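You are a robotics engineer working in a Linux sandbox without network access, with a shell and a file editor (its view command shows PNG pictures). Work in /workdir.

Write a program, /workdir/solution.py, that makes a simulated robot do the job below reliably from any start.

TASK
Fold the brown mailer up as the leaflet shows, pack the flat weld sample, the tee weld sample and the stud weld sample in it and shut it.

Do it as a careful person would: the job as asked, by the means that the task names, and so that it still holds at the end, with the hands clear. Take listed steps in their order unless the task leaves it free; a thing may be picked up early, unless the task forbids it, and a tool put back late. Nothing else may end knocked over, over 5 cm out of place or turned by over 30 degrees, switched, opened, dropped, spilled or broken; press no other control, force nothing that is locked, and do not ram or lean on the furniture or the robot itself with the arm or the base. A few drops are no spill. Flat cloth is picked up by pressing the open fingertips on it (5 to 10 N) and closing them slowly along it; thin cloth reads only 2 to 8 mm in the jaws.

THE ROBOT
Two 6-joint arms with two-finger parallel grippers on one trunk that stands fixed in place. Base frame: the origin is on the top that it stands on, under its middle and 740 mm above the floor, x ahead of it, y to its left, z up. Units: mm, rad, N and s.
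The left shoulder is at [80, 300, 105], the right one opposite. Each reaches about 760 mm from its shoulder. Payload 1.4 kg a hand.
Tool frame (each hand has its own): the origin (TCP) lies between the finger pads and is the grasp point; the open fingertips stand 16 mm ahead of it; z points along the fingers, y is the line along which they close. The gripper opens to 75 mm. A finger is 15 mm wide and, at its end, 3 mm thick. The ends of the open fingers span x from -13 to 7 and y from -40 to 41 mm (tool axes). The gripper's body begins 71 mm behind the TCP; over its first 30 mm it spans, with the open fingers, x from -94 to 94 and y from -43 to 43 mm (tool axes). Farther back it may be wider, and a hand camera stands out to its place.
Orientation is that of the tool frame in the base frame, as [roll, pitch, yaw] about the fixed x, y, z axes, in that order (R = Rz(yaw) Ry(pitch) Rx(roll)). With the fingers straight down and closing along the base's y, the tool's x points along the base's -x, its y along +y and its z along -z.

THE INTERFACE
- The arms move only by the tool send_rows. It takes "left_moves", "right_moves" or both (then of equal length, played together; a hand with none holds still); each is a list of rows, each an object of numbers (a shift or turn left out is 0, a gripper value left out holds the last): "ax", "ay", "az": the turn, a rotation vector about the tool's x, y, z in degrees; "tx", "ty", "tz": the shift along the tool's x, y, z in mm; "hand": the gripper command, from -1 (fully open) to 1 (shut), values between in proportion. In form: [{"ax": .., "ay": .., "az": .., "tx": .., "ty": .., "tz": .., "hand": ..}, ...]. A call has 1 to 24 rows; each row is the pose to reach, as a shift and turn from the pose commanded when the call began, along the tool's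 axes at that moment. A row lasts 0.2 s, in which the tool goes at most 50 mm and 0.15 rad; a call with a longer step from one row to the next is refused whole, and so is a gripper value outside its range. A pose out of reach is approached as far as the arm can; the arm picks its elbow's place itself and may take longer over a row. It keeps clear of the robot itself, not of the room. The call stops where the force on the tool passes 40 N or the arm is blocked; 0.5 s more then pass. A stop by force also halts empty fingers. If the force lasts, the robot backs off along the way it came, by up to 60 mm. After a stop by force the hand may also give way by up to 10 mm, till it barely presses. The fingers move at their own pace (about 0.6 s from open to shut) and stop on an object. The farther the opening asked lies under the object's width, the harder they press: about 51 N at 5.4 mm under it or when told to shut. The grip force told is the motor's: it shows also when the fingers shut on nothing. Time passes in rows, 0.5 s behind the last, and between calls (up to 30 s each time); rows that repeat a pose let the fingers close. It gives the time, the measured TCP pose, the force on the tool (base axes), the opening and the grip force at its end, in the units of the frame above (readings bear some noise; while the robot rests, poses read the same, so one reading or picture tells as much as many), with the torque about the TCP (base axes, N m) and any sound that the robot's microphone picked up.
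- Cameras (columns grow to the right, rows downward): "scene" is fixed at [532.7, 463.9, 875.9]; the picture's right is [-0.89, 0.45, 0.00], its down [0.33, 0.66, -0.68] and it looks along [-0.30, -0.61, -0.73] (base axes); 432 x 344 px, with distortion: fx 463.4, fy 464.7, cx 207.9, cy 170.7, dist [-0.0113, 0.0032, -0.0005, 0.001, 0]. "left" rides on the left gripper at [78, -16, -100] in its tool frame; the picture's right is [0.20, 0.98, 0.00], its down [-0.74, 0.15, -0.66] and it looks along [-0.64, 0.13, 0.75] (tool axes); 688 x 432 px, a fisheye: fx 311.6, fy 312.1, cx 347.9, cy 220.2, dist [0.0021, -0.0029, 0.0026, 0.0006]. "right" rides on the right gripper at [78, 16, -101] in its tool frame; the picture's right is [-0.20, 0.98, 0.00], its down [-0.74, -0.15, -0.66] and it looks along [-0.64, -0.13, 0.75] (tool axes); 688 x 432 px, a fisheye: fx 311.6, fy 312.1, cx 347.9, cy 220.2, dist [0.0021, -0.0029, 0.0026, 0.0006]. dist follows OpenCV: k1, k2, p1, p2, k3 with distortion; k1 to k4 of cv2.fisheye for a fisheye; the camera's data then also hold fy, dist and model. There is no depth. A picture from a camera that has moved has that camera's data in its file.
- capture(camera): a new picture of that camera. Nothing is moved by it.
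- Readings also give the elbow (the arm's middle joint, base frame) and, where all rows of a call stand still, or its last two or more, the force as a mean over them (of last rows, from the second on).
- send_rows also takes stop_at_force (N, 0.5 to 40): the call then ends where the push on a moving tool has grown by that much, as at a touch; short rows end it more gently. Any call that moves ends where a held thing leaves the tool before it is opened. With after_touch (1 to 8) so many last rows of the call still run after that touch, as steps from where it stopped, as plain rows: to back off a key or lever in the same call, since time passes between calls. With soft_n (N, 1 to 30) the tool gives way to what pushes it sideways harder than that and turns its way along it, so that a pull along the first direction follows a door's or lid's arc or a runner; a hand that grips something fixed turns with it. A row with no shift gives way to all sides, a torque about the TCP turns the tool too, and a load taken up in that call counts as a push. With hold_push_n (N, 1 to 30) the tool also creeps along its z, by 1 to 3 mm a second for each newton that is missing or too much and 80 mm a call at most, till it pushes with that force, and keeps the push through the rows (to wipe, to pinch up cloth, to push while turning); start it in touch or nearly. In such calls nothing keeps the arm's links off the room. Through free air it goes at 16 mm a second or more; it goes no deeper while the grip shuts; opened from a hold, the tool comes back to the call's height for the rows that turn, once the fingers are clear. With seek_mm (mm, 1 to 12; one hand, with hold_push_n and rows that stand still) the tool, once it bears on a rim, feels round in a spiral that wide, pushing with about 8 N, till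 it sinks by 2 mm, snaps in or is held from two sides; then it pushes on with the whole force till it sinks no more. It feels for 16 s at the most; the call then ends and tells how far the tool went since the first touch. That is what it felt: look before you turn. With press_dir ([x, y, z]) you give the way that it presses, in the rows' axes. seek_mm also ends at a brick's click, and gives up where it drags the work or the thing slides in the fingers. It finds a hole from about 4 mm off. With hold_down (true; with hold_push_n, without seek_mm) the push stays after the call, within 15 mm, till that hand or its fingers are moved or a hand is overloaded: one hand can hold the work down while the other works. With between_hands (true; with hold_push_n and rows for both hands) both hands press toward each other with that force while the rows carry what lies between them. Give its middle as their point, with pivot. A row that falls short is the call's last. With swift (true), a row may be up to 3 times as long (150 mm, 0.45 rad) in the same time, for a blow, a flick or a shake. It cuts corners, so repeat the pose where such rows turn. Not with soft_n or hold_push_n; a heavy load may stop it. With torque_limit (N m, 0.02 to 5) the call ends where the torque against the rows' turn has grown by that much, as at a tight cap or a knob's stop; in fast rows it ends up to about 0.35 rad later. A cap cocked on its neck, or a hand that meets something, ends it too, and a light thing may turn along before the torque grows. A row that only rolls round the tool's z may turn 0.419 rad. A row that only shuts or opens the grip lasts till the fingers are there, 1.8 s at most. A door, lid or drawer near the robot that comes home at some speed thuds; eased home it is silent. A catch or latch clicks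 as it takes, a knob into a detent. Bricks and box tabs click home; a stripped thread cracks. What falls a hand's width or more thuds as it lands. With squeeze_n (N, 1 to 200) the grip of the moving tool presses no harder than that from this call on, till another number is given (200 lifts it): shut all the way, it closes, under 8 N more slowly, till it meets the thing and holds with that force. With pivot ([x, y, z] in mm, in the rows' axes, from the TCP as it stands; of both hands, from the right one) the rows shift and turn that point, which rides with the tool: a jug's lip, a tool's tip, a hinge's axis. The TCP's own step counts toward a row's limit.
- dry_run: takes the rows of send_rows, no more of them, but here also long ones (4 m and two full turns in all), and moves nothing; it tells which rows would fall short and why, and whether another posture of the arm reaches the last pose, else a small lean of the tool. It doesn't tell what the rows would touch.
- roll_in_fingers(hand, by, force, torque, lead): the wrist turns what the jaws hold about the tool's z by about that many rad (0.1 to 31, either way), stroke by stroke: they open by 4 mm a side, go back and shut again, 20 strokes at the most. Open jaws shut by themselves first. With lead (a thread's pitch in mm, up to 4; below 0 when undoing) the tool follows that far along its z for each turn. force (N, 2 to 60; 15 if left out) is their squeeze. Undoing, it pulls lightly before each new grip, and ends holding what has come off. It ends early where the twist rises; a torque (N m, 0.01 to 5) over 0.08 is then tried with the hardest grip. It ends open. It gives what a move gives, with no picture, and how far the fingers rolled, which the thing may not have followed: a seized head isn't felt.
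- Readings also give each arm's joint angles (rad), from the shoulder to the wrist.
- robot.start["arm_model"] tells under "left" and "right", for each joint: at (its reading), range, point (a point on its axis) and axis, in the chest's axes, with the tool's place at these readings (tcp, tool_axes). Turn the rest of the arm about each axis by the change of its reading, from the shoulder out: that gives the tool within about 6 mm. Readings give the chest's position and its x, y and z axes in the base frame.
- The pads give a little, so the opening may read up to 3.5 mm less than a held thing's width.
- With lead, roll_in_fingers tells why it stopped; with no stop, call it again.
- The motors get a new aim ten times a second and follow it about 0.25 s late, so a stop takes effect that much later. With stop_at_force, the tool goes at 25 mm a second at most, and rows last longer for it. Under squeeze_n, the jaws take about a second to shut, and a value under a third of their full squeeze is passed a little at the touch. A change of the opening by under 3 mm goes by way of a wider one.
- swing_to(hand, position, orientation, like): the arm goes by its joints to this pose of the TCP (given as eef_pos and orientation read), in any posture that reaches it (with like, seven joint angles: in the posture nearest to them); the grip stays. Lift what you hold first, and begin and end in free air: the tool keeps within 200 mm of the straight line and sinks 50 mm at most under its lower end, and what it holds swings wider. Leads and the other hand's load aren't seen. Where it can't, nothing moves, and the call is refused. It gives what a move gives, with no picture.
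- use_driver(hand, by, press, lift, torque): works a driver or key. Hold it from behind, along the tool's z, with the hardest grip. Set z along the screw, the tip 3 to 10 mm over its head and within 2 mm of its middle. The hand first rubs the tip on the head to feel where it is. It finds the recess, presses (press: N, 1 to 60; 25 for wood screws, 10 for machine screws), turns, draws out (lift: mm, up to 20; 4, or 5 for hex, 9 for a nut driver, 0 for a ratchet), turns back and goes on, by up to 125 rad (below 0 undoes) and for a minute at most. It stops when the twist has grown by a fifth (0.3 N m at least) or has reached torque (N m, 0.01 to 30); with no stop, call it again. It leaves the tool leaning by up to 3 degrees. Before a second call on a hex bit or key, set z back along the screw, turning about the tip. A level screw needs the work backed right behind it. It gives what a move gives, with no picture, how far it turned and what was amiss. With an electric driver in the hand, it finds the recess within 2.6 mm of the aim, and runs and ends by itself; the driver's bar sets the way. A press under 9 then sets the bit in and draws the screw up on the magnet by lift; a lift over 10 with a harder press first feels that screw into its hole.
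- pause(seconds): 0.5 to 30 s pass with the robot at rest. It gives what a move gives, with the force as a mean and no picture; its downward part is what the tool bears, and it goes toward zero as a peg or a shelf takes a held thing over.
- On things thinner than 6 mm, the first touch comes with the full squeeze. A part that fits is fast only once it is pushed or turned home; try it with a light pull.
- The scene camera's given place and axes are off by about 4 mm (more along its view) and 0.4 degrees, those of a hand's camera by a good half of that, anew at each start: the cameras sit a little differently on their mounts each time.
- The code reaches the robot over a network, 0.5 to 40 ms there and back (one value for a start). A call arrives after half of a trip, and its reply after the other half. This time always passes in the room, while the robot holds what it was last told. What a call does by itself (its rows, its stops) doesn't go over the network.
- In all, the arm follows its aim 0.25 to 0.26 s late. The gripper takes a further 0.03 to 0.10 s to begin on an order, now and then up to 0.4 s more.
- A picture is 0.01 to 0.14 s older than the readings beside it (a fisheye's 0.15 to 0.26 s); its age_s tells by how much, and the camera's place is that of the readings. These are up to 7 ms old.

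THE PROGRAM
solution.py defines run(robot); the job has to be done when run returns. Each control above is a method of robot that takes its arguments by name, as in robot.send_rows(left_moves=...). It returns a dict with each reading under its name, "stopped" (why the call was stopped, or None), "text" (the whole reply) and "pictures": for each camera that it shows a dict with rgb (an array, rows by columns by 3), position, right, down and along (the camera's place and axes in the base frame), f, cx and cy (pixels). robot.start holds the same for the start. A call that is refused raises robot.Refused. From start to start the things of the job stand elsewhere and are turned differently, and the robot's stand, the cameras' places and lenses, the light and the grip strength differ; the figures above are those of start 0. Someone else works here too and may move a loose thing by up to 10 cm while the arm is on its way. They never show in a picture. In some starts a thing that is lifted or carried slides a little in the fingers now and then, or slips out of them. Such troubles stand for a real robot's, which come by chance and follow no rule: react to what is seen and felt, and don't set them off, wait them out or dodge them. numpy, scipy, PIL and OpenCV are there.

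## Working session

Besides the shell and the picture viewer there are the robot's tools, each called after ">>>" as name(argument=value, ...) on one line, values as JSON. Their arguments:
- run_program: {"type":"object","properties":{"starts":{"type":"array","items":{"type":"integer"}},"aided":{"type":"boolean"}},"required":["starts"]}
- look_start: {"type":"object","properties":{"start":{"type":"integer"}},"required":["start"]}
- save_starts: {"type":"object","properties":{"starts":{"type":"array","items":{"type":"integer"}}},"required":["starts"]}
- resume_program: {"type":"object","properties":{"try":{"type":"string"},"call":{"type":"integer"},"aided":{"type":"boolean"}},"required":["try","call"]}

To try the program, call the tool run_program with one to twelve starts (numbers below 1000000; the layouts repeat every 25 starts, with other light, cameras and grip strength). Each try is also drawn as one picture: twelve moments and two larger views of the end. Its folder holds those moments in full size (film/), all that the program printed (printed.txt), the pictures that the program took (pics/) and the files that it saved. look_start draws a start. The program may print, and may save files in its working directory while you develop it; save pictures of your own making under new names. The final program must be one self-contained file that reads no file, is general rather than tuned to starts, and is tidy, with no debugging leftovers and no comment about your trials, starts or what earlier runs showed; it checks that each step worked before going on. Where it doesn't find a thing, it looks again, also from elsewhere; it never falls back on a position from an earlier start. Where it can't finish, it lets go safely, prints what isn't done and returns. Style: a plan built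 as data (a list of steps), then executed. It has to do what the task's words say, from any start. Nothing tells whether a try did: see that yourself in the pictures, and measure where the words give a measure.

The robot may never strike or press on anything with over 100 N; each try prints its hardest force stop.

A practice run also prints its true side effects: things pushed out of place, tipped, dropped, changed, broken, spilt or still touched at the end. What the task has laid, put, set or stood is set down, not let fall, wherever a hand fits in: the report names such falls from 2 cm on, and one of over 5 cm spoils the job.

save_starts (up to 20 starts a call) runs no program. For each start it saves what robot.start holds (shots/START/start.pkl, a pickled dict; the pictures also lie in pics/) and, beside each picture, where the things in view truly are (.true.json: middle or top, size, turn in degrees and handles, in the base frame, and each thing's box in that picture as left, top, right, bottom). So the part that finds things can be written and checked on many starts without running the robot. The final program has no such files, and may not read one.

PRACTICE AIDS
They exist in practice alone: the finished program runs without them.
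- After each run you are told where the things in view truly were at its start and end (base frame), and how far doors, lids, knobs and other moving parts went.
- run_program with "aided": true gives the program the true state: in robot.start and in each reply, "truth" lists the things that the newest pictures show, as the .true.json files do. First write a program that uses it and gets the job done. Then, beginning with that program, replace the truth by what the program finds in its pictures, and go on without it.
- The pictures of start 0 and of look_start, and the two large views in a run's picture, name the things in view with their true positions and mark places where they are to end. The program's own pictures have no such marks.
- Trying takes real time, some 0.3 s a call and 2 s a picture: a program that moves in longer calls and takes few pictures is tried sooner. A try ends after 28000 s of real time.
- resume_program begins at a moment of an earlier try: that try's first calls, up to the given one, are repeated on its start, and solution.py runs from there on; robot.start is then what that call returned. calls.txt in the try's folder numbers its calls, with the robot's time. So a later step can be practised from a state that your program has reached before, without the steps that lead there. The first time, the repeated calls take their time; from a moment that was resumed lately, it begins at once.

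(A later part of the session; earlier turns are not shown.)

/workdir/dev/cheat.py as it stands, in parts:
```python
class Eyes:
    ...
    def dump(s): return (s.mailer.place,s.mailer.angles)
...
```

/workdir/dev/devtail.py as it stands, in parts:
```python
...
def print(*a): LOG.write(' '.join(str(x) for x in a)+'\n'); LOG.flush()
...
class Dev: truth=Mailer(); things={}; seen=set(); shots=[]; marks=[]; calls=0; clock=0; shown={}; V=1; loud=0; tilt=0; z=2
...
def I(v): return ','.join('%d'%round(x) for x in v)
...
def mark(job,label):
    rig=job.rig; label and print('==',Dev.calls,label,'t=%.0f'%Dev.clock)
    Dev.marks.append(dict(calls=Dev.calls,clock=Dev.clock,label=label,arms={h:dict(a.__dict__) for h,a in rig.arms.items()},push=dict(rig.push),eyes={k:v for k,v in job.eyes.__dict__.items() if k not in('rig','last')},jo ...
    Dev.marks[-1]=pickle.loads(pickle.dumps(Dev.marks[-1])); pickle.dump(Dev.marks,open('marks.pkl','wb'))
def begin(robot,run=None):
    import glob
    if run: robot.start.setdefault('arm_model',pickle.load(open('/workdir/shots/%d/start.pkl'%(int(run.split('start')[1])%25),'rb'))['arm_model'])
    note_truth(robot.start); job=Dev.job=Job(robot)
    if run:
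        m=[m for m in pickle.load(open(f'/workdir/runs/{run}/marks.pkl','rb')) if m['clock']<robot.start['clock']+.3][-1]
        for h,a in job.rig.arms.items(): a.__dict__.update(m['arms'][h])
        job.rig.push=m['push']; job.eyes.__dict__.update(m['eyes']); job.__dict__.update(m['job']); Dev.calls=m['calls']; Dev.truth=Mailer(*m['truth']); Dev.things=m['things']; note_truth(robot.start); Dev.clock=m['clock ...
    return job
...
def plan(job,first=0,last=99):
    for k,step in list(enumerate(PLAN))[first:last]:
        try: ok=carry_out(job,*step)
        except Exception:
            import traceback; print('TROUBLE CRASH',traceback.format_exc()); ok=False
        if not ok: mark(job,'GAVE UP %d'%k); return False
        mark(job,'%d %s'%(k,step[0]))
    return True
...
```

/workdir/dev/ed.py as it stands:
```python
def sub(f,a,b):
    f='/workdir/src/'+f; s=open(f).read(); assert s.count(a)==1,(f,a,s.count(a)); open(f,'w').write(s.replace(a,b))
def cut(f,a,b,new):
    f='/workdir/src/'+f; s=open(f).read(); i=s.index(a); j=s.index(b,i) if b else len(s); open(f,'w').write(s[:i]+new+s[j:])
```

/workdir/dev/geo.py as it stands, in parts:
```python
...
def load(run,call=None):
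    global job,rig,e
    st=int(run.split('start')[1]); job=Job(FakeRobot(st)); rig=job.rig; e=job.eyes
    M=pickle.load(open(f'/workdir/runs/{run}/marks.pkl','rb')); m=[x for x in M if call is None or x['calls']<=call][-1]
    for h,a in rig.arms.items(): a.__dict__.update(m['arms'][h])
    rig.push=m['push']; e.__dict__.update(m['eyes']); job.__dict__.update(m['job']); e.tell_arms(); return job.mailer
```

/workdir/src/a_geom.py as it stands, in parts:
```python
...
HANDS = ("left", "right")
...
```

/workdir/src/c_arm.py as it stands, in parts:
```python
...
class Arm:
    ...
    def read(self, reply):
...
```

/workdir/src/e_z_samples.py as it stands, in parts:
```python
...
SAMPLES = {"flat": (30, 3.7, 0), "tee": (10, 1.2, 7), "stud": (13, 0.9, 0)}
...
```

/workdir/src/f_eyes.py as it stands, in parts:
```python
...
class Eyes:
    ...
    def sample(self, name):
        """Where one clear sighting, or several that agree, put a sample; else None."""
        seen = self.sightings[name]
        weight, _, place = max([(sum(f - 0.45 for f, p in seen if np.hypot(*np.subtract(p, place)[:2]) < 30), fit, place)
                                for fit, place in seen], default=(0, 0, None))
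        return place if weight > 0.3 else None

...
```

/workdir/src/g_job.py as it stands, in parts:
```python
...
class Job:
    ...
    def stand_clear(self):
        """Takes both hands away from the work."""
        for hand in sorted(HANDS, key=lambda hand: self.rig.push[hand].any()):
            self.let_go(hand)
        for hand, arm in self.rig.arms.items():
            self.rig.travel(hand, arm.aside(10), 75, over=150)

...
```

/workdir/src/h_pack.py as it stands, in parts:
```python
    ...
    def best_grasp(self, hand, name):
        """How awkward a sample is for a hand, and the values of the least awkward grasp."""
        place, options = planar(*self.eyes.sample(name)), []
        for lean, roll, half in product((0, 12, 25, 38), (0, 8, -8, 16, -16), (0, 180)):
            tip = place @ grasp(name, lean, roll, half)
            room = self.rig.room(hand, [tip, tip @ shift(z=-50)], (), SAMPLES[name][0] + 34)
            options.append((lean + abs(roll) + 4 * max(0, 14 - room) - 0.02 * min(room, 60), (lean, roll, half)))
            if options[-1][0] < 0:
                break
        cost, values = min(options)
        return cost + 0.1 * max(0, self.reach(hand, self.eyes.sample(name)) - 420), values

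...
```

```bash
cd /workdir; cat > /tmp/e2.py <<'E'
def run(robot):
    job=begin(robot); plan(job,0,3)
    print('#',[(k,I(job.eyes.sample(k)),[(round(c),v) for c,v in (job.best_grasp(h,k) for h in HANDS) if c<200]) for k in SAMPLES])
    plan(job,3,6)
    print('#  ->',[(k,I(job.eyes.sample(k)),round(min(job.best_grasp(h,k)[0] for h in HANDS))) for k in SAMPLES])
E
dev/mk2 < /tmp/e2.py; seq 0 24 | xargs -P2 -I{} sh -c 'dev/fake2 {} 2>&1 | grep -E "^#  ->|^# \[|Try|TROU|Error" | sed "s/^/{} /" | tr -d "\047" > /tmp/f{}.txt'; for i in $(seq 0 24); do cut -c1-230 /tmp/f$i.txt; done
```

```text
0 # [(flat, 189,89,157, [(-1, (0, 0, 0)), (-1, (0, 0, 0))]), (tee, 8,102,145, [(0, (0, 0, 180)), (54, (38, -16, 180))]), (stud, 315,6,55, [(-1, (0, 0, 0)), (0, (0, 0, 180))])]
0 #  -> [(flat, 244,484,225, -1), (tee, 60,560,180, -1), (stud, 176,550,245, -1)]
1 # [(flat, 294,95,-63, [(-1, (0, 0, 180)), (11, (0, 8, 0))]), (tee, 208,31,243, [(-1, (0, 0, 180)), (-1, (0, 0, 0))]), (stud, 87,-75,94, [(8, (0, 8, 0)), (16, (0, -16, 180))])]
1 #  -> [(flat, 244,484,135, -1), (tee, 127,551,75, -1), (stud, 199,398,125, -1)]
2 # [(flat, 211,122,7, [(-1, (0, 0, 180)), (3, (0, 0, 0))]), (tee, 225,212,-84, [(-1, (0, 0, 180)), (36, (25, 0, 0))]), (stud, 87,85,52, [(11, (12, 0, 0)), (23, (0, -16, 180))])]
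2 #  -> [(flat, 244,484,45, -1), (tee, 176,549,65, -1), (stud, 60,560,180, -1)]
3 # [(flat, 326,233,83, [(-1, (0, 0, 0)), (55, (38, 0, 180))]), (tee, 134,122,-79, [(0, (0, 0, 180)), (12, (12, 0, 0))]), (stud, -3,135,159, [(8, (0, 8, 0)), (87, (38, 0, 180))])]
3 #  -> [(flat, 244,484,315, -1), (tee, 127,551,75, -1), (stud, 199,397,125, -1)]
4 # [(flat, 335,131,-151, [(-1, (0, 0, 0)), (28, (12, -8, 0))]), (tee, 156,86,164, [(-1, (0, 0, 0)), (-1, (0, 0, 0))]), (stud, 115,-10,-178, [(8, (0, -8, 0)), (12, (12, 0, 180))])]
4 #  -> [(flat, 244,484,225, -1), (tee, 176,549,245, -1), (stud, 60,560,360, -1)]
5 # [(flat, 232,581,-152, [(-1, (0, 0, 0))]), (tee, 150,600,90, [(-1, (0, 0, 180))]), (stud, 51,667,157, [(0, (0, 0, 0))])]
5 #  -> [(flat, 232,581,-152, -1), (tee, 150,600,90, -1), (stud, 51,667,157, 0)]
6 # [(flat, 175,482,-148, [(-1, (0, 0, 0))]), (tee, 56,541,262, [(-1, (0, 0, 0))]), (stud, 185,382,3, [(34, (0, 16, 180))])]
6 #  -> [(flat, 175,482,-148, -1), (tee, 56,541,262, -1), (stud, 259,415,300, -1)]
7 # [(flat, 72,652,50, [(-1, (0, 0, 180))]), (tee, 169,505,82, [(-1, (0, 0, 180))]), (stud, 65,526,175, [(-1, (0, 0, 0))])]
7 #  -> [(flat, 72,652,50, -1), (tee, 169,505,82, -1), (stud, 65,526,175, -1)]
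8 # [(flat, 208,213,12, [(-1, (0, 0, 180)), (27, (0, -16, 180))]), (tee, 271,70,65, [(-1, (0, 0, 0)), (12, (12, 0, 180))]), (stud, 81,132,152, [(-1, (0, 0, 0)), (1, (0, 0, 0))])]
8 #  -> [(flat, 244,484,135, -1), (tee, 127,551,255, -1), (stud, 199,398,125, -1)]
9 # [(flat, 37,149,-155, [(30, (0, 0, 180)), (39, (0, -16, 0))]), (tee, 329,241,95, [(-1, (0, 0, 0)), (62, (38, 0, 180))]), (stud, 361,51,167, [(-1, (0, 0, 0)), (12, (0, -8, 0))])]
9 #  -> [(flat, 244,484,45, -1), (tee, 262,374,200, -1), (stud, 176,549,245, -1)]
10 # [(flat, 291,41,-13, [(-1, (0, 0, 180)), (0, (0, 0, 0))]), (tee, 172,223,156, [(108, (0, -16, 0)), (57, (38, 8, 180))]), (stud, 117,-31,-82, [(-1, (0, 0, 180)), (0, (0, 0, 0))])]
10 #  -> [(flat, 244,484,45, -1), (tee, 154,-559,20, -1), (stud, 176,549,65, -1)]
11 # [(flat, 139,166,-70, [(121, (0, 16, 180)), (30, (25, 0, 0))]), (tee, 262,158,218, [(-1, (0, 0, 0)), (20, (12, 0, 0))]), (stud, -3,146,-93, [(8, (0, -8, 180)), (147, (12, -8, 0))])]
11 #  -> [(flat, 227,-499,220, -1), (tee, 262,373,200, -1), (stud, -3,146,-93, 8)]
12 # [(flat, 379,-15,112, [(12, (0, -8, 0)), (0, (0, 0, 0))]), (tee, 337,97,7, [(-1, (0, 0, 180)), (18, (12, 0, 180))]), (stud, 108,84,-141, [(0, (0, 0, 0)), (0, (0, 0, 0))])]
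12 #  -> [(flat, 244,-484,45, -1), (tee, 259,467,40, -1), (stud, 170,536,335, -1)]
13 # [(flat, 263,112,-64, [(-1, (0, 0, 180)), (11, (0, 8, 0))]), (tee, 363,48,84, [(-1, (0, 0, 0)), (15, (12, 0, 180))]), (stud, 103,72,-91, [(7, (0, 8, 180)), (0, (0, 0, 0))])]
13 #  -> [(flat, 244,484,135, -1), (tee, 127,551,255, -1), (stud, 259,-467,50, -1)]
14 # [(flat, 311,157,-155, [(-1, (0, 0, 0)), (30, (12, -8, 0))]), (tee, 129,152,187, [(0, (0, 0, 0)), (11, (0, -8, 0))]), (stud, 178,68,-40, [(-1, (0, 0, 180)), (-1, (0, 0, 0))])]
14 #  -> [(flat, 244,484,225, -1), (tee, 176,549,245, -1), (stud, 60,560,180, -1)]
15 # [(flat, 313,585,17, [(-1, (0, 0, 180))]), (tee, 203,625,16, [(-1, (0, 0, 180))]), (stud, -4,506,-16, [(7, (0, 0, 180))])]
15 #  -> [(flat, 313,585,17, -1), (tee, 203,625,16, -1), (stud, -4,506,-16, 7)]
16 # [(flat, 260,54,-172, [(-1, (0, 0, 0)), (-1, (0, 0, 0))]), (tee, 184,138,54, [(-1, (0, 0, 0)), (15, (12, 0, 180))]), (stud, 90,70,-135, [(12, (12, 0, 180)), (49, (0, -16, 0))])]
16 #  -> [(flat, 244,484,225, -1), (tee, 176,549,245, -1), (stud, 60,560,360, -1)]
17 # [(flat, 315,-97,-74, [(16, (12, 0, 180)), (-1, (0, 0, 0))]), (tee, 296,118,194, [(-1, (0, 0, 0)), (14, (0, -8, 0))]), (stud, 235,6,-33, [(-1, (0, 0, 180)), (-1, (0, 0, 0))])]
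17 #  -> [(flat, 60,-575,0, -1), (tee, 262,373,200, -1), (stud, 244,-562,35, -1)]
18 # [(flat, 223,51,174, [(-1, (0, 0, 0)), (-1, (0, 0, 0))]), (tee, 369,-94,-7, [(24, (0, 16, 180)), (-1, (0, 0, 180))]), (stud, 336,87,54, [(-1, (0, 0, 0)), (17, (12, 0, 180))])]
18 #  -> [(flat, 244,484,225, -1), (tee, 259,-467,230, -1), (stud, 176,549,245, -1)]
19 # [(flat, 106,469,4, [(0, (0, 0, 0))]), (tee, 166,587,-13, [(-1, (0, 0, 0))]), (stud, 343,540,-14, [(-1, (0, 0, 180))])]
19 #  -> [(flat, 106,469,4, 0), (tee, 166,587,-13, -1), (stud, 343,540,-14, -1)]
20 # [(flat, 166,580,-56, [(-1, (0, 0, 0))]), (tee, 175,396,106, [(0, (0, 0, 180))]), (stud, 46,571,-84, [(-1, (0, 0, 0))])]
20 #  -> [(flat, 166,580,-56, -1), (tee, 259,467,40, -1), (stud, 46,571,-84, -1)]
21 # [(flat, 243,62,38, [(-1, (0, 0, 0)), (0, (0, 0, 180))]), (tee, 86,148,57, [(8, (0, 8, 0)), (31, (12, -16, 180))]), (stud, 7,166,112, [(8, (0, 8, 0)), (98, (38, -16, 180))])]
21 #  -> [(flat, 244,484,225, -1), (tee, 176,549,245, -1), (stud, 7,166,112, 8)]
22 # [(flat, 509,-535,-126, [(16, (0, -8, 180))]), (tee, 657,-259,-49, [(59, (25, -16, 180))]), (stud, 529,-352,116, [(13, (0, -8, 0))])]
22 #  -> [(flat, 237,-511,-50, -1), (tee, 154,-559,-70, -1), (stud, 60,-605,90, -1)]
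23 # [(flat, 275,-51,-91, [(0, (0, 0, 180)), (-1, (0, 0, 0))]), (tee, 220,201,54, [(-1, (0, 0, 0)), (35, (25, 0, 180))]), (stud, 116,14,154, [(2, (0, 0, 0)), (-1, (0, 0, 0))])]
23 #  -> [(flat, 110,-586,10, -1), (tee, 262,373,200, -1), (stud, 242,-616,30, -1)]
24 # [(flat, 149,211,2, [(35, (0, -16, 180)), (25, (0, -16, 180))]), (tee, 322,87,256, [(0, (0, 0, 0)), (16, (12, 0, 0))]), (stud, 203,127,64, [(-1, (0, 0, 0)), (14, (12, 0, 180))])]
24 #  -> [(flat, 244,-484,-45, -1), (tee, 259,467,220, -1), (stud, 170,536,245, -1)]
```

```bash
cd /workdir; python3 - <<'E'
exec(open('dev/ed.py').read())
sub('h_pack.py','lean + abs(roll) + 4','lean + 1.2 * abs(roll) + roll ** 2 / 12 + 4')
s=open('dev/devtail.py').read()
s=s.replace("""    Dev.marks[-1]=pickle.loads(pickle.dumps(Dev.marks[-1])); pickle.dump(Dev.marks,open('marks.pkl','wb'))""","""    m=Dev.marks[-1]; m['eyes']['table']=m['eyes']['table'].astype(np.int8)
    with open('marks.pkl','ab') as f: pickle.dump(m,f)
    Dev.marks[:]=[dict(label=label or '')]""")
s=s.replace("""def begin(robot,run=None):""","""def marks_of(run):
    with open(f'/workdir/runs/{run}/marks.pkl','rb') as f:
        while f.peek(1):
            m=pickle.load(f); m['eyes']['table']=m['eyes']['table'].astype(float); yield m
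def begin(robot,run=None):""")
s=s.replace("""pickle.load(open(f'/workdir/runs/{run}/marks.pkl','rb')) if m['clock']""","""marks_of(run) if m['clock']""")
open('dev/devtail.py','w').write(s)
E
dev/mk2 < /tmp/e2.py; for i in 24 11 10 6 1 9; do dev/fake2 $i 2>&1 | grep -E "^#  ->|^# \[|Try|TROU|Error" | tr -d "\047" | cut -c1-220; done
cat > /tmp/e1.py <<'E'
def run(robot):
    job=begin(robot)
    if not plan(job):
        with suppress(Exception): job.stand_clear()
E
dev/mk2 < /tmp/e1.py; (dev/fake2 3 | grep -E "Try|TROU|Err|^[0-9]+ 2[23]" &  dev/fake2 17 | grep -E "Try|TROU|Err|^[0-9]+ 2[23]"; wait); grep -n -B3 -A3 "isn't in the" runs/061_start*/log.txt | cut -c1-150 | head -60
```

```text
# [(flat, 149,211,2, [(60, (0, -16, 180)), (50, (0, -16, 180))]), (tee, 322,87,256, [(0, (0, 0, 0)), (16, (12, 0, 0))]), (stud, 203,127,64, [(-1, (0, 0, 0)), (14, (12, 0, 180))])]
#  -> [(flat, 244,-484,-45, -1), (tee, 259,467,220, -1), (stud, 170,536,245, -1)]
# [(flat, 139,166,-70, [(145, (0, 16, 180)), (30, (25, 0, 0))]), (tee, 262,158,218, [(-1, (0, 0, 0)), (20, (12, 0, 0))]), (stud, -3,146,-93, [(15, (0, -8, 180)), (154, (12, -8, 0))])]
#  -> [(flat, 227,-499,220, -1), (tee, 262,373,200, -1), (stud, 259,282,-5, 0)]
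# [(flat, 291,41,-13, [(-1, (0, 0, 180)), (0, (0, 0, 0))]), (tee, 172,223,156, [(133, (0, -16, 0)), (64, (38, 8, 180))]), (stud, 117,-31,-82, [(-1, (0, 0, 180)), (0, (0, 0, 0))])]
#  -> [(flat, 244,484,45, -1), (tee, 154,-559,20, -1), (stud, 176,549,65, -1)]
# [(flat, 175,482,-148, [(-1, (0, 0, 0))]), (tee, 56,541,262, [(-1, (0, 0, 0))]), (stud, 185,382,3, [(58, (0, 16, 180))])]
#  -> [(flat, 175,482,-148, -1), (tee, 56,541,262, -1), (stud, 259,415,300, -1)]
# [(flat, 294,95,-63, [(-1, (0, 0, 180)), (15, (12, 0, 0))]), (tee, 208,31,243, [(-1, (0, 0, 180)), (-1, (0, 0, 0))]), (stud, 87,-75,94, [(12, (12, 0, 0)), (26, (12, -8, 180))])]
#  -> [(flat, 244,484,135, -1), (tee, 127,551,75, -1), (stud, 199,398,125, -1)]
# [(flat, 37,149,-155, [(30, (0, 0, 180)), (63, (0, -16, 0))]), (tee, 329,241,95, [(-1, (0, 0, 0)), (62, (38, 0, 180))]), (stud, 361,51,167, [(-1, (0, 0, 0)), (12, (0, 0, 180))])]
#  -> [(flat, 244,484,45, -1), (tee, 262,374,200, -1), (stud, 176,549,245, -1)]
583 22 shut the lid t=1096 pics=74 {'gap': 90, 'pole': 87, 'table': 60, 'short': 0}
588 23 take the hands away t=1101 pics=74 {'gap': 288, 'pole': 173, 'table': 121, 'short': 0}
585 22 shut the lid t=1110 pics=73 {'gap': 90, 'pole': 87, 'table': 60, 'short': 0}
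590 23 take the hands away t=1115 pics=73 {'gap': 288, 'pole': 173, 'table': 121, 'short': 0}
runs/061_start1/log.txt-25-47 l 315,81,32 e -2,-4,-5 F 0,0,-8 w29.8 flat:298,91,31/-62/t1  
runs/061_start1/log.txt-26-48 l 315,81,48 e -2,-4,-2 F 0,-1,-2 w29.8 flat:300,89,13/-62/t4  
runs/061_start1/log.txt-27-49 l 529,162,48 e -197,-77,1 F 2,6,-1 w0.0 flat:302,90,9/-62/t0  STOP stopped in row 4 (left hand): the held thing left the
runs/061_start1/log.txt:28:Trying to clear the flat sample away: the flat sample isn't in the left hand.
runs/061_start1/log.txt-29-TROUBLE recover
runs/061_start1/log.txt-30-56 look s  259/269 d 0,1,0  
runs/061_start1/log.txt-31-60 look l  369/396 d 0,1,0  
--
runs/061_start1/log.txt-55-110 r -178,-139,4 e -1,-1,-1 F 0,-5,0 w17.6 tee:278,-455,9/56/t0  
runs/061_start1/log.txt-56-== 111 4 clear the tee sample away t=169
runs/061_start1/log.txt-57-115 samples  stud 0.83 d0,-3,2
runs/061_start1/log.txt:58:Trying to clear the stud sample away: the stud sample isn't in the left hand.
runs/061_start1/log.txt-59-TROUBLE recover
runs/061_start1/log.txt-60-122 l 67,189,4 e -2,2,1 F 4,3,2 w60.4 M225,-223,63 stud:90,-74,14/94/t0  
runs/061_start1/log.txt-61-126 look s  217/227 d 0,2,0  
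--
runs/061_start12/log.txt-18-== 25 2 aim the left hand t=45
runs/061_start12/log.txt-19-29 samples  flat 0.84 d3,-1,0
runs/061_start12/log.txt-20-30 l 191,-179,33 e 0,3,5 F -1,1,2 w64.0 flat:321,0,9/109/t0  
runs/061_start12/log.txt:21:Trying to clear the flat sample away: the flat sample isn't in the left hand.
runs/061_start12/log.txt-22-TROUBLE recover
runs/061_start12/log.txt-23-36 look s  116/128 d -1,-1,0  
runs/061_start12/log.txt-24-40 look l  351/392 d 0,0,0  
--
runs/061_start12/log.txt-47-94 l 668,-9,4 e 1,0,1 F -4,2,6 w9.4 tee:271,476,9/-50/t1  
runs/061_start12/log.txt-48-== 96 4 clear the tee sample away t=150
runs/061_start12/log.txt-49-100 samples  stud 0.78 d0,1,0
runs/061_start12/log.txt:50:Trying to clear the stud sample away: the stud sample isn't in the left hand.
runs/061_start12/log.txt-51-TROUBLE recover
runs/061_start12/log.txt-52-110 look s  211/227 d 0,-1,0  
runs/061_start12/log.txt-53-115 look l  350/388 d 0,-1,0  
--
runs/061_start12/log.txt-65-154 samples  flat 0.49 d155,-24,-65
runs/061_start12/log.txt-66-157 samples  stud 0.82 d0,4,0 tee 0.53 d-351,-382,48
runs/061_start12/log.txt-67-161 samples  stud 0.79 d0,1,-1
runs/061_start12/log.txt:68:Trying to clear the stud sample away: the stud sample isn't in the left hand.
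runs/061_start12/log.txt-69-TROUBLE recover
runs/061_start12/log.txt-70-171 look s  185/202 d -1,-1,0  
runs/061_start12/log.txt-71-176 look l  353/387 d -2,-1,0  
--
runs/061_start12/log.txt-76-191 samples  stud 0.87 d1,1,-1 tee 0.50 d-484,-522,-130 flat 0.61 d-429,-319,-31
runs/061_start12/log.txt-77-195 samples  stud 0.80 d0,0,-1
runs/061_start12/log.txt-78-199 l 248,104,4 e -1,1,1 F -2,-4,6 w36.6 stud:109,81,11/-144/t0  
runs/061_start12/log.txt:79:Trying to clear the stud sample away: the stud sample isn't in the left hand.
runs/061_start12/log.txt-80-TROUBLE recover
runs/061_start12/log.txt-81-205 look s  211/227 d -1,-1,0  
runs/061_start12/log.txt-82-210 look l  352/388 d 0,-1,0  
--
runs/061_start12/log.txt-94-248 samples  flat 0.52 d160,-24,-65
runs/061_start12/log.txt-95-251 samples  stud 0.81 d0,3,-2 tee 0.54 d-351,-384,50
runs/061_start12/log.txt-96-255 samples  stud 0.80 d0,1,0
runs/061_start12/log.txt:97:Trying to clear the stud sample away: the stud sample isn't in the left hand.
runs/061_start12/log.txt-98-== 258 GAVE UP 5 t=419
--
runs/061_start3/log.txt-39-== 75 4 clear the tee sample away t=123
runs/061_start3/log.txt-40-# route r 19 rows margin -11, 0.0s
runs/061_start3/log.txt-41-79 samples  stud 0.66 d1,0,0 tee 0.54 d-416,364,24
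runs/061_start3/log.txt:42:Trying to clear the stud sample away: the stud sample isn't in the right hand.
runs/061_start3/log.txt-43-TROUBLE recover
runs/061_start3/log.txt-44-88 look s  265/270 d 0,0,0  
```

```bash
cd /workdir && cat /tmp/e1.py && wc -l src/*.py && ls runs | tail -5 && free -m && cat dev/mk2
```

```text
def run(robot):
    job=begin(robot)
    if not plan(job):
        with suppress(Exception): job.stand_clear()
    93 src/a_geom.py
    92 src/b_box.py
   146 src/c_arm.py
   223 src/d_rig.py
    71 src/e_view.py
   106 src/e_z_samples.py
   475 src/f_eyes.py
   564 src/g_job.py
   160 src/h_pack.py
   119 src/i_shut.py
    56 src/y_plan.py
  2105 total
061_start1
061_start11
061_start12
061_start3
061_start7
               total        used        free      shared  buff/cache   available
Mem:            3984         353        3508          13         350        3631
Swap:              0           0           0
#!/bin/bash
# mk2 [cheat] < experiment : solution.py = src + dev tail + experiment
cd /workdir; cat src/[a-y]_*.py dev/devtail.py $([ -n "$1" ] && echo dev/cheat.py) - > solution.py; python3 -m py_compile solution.py
```

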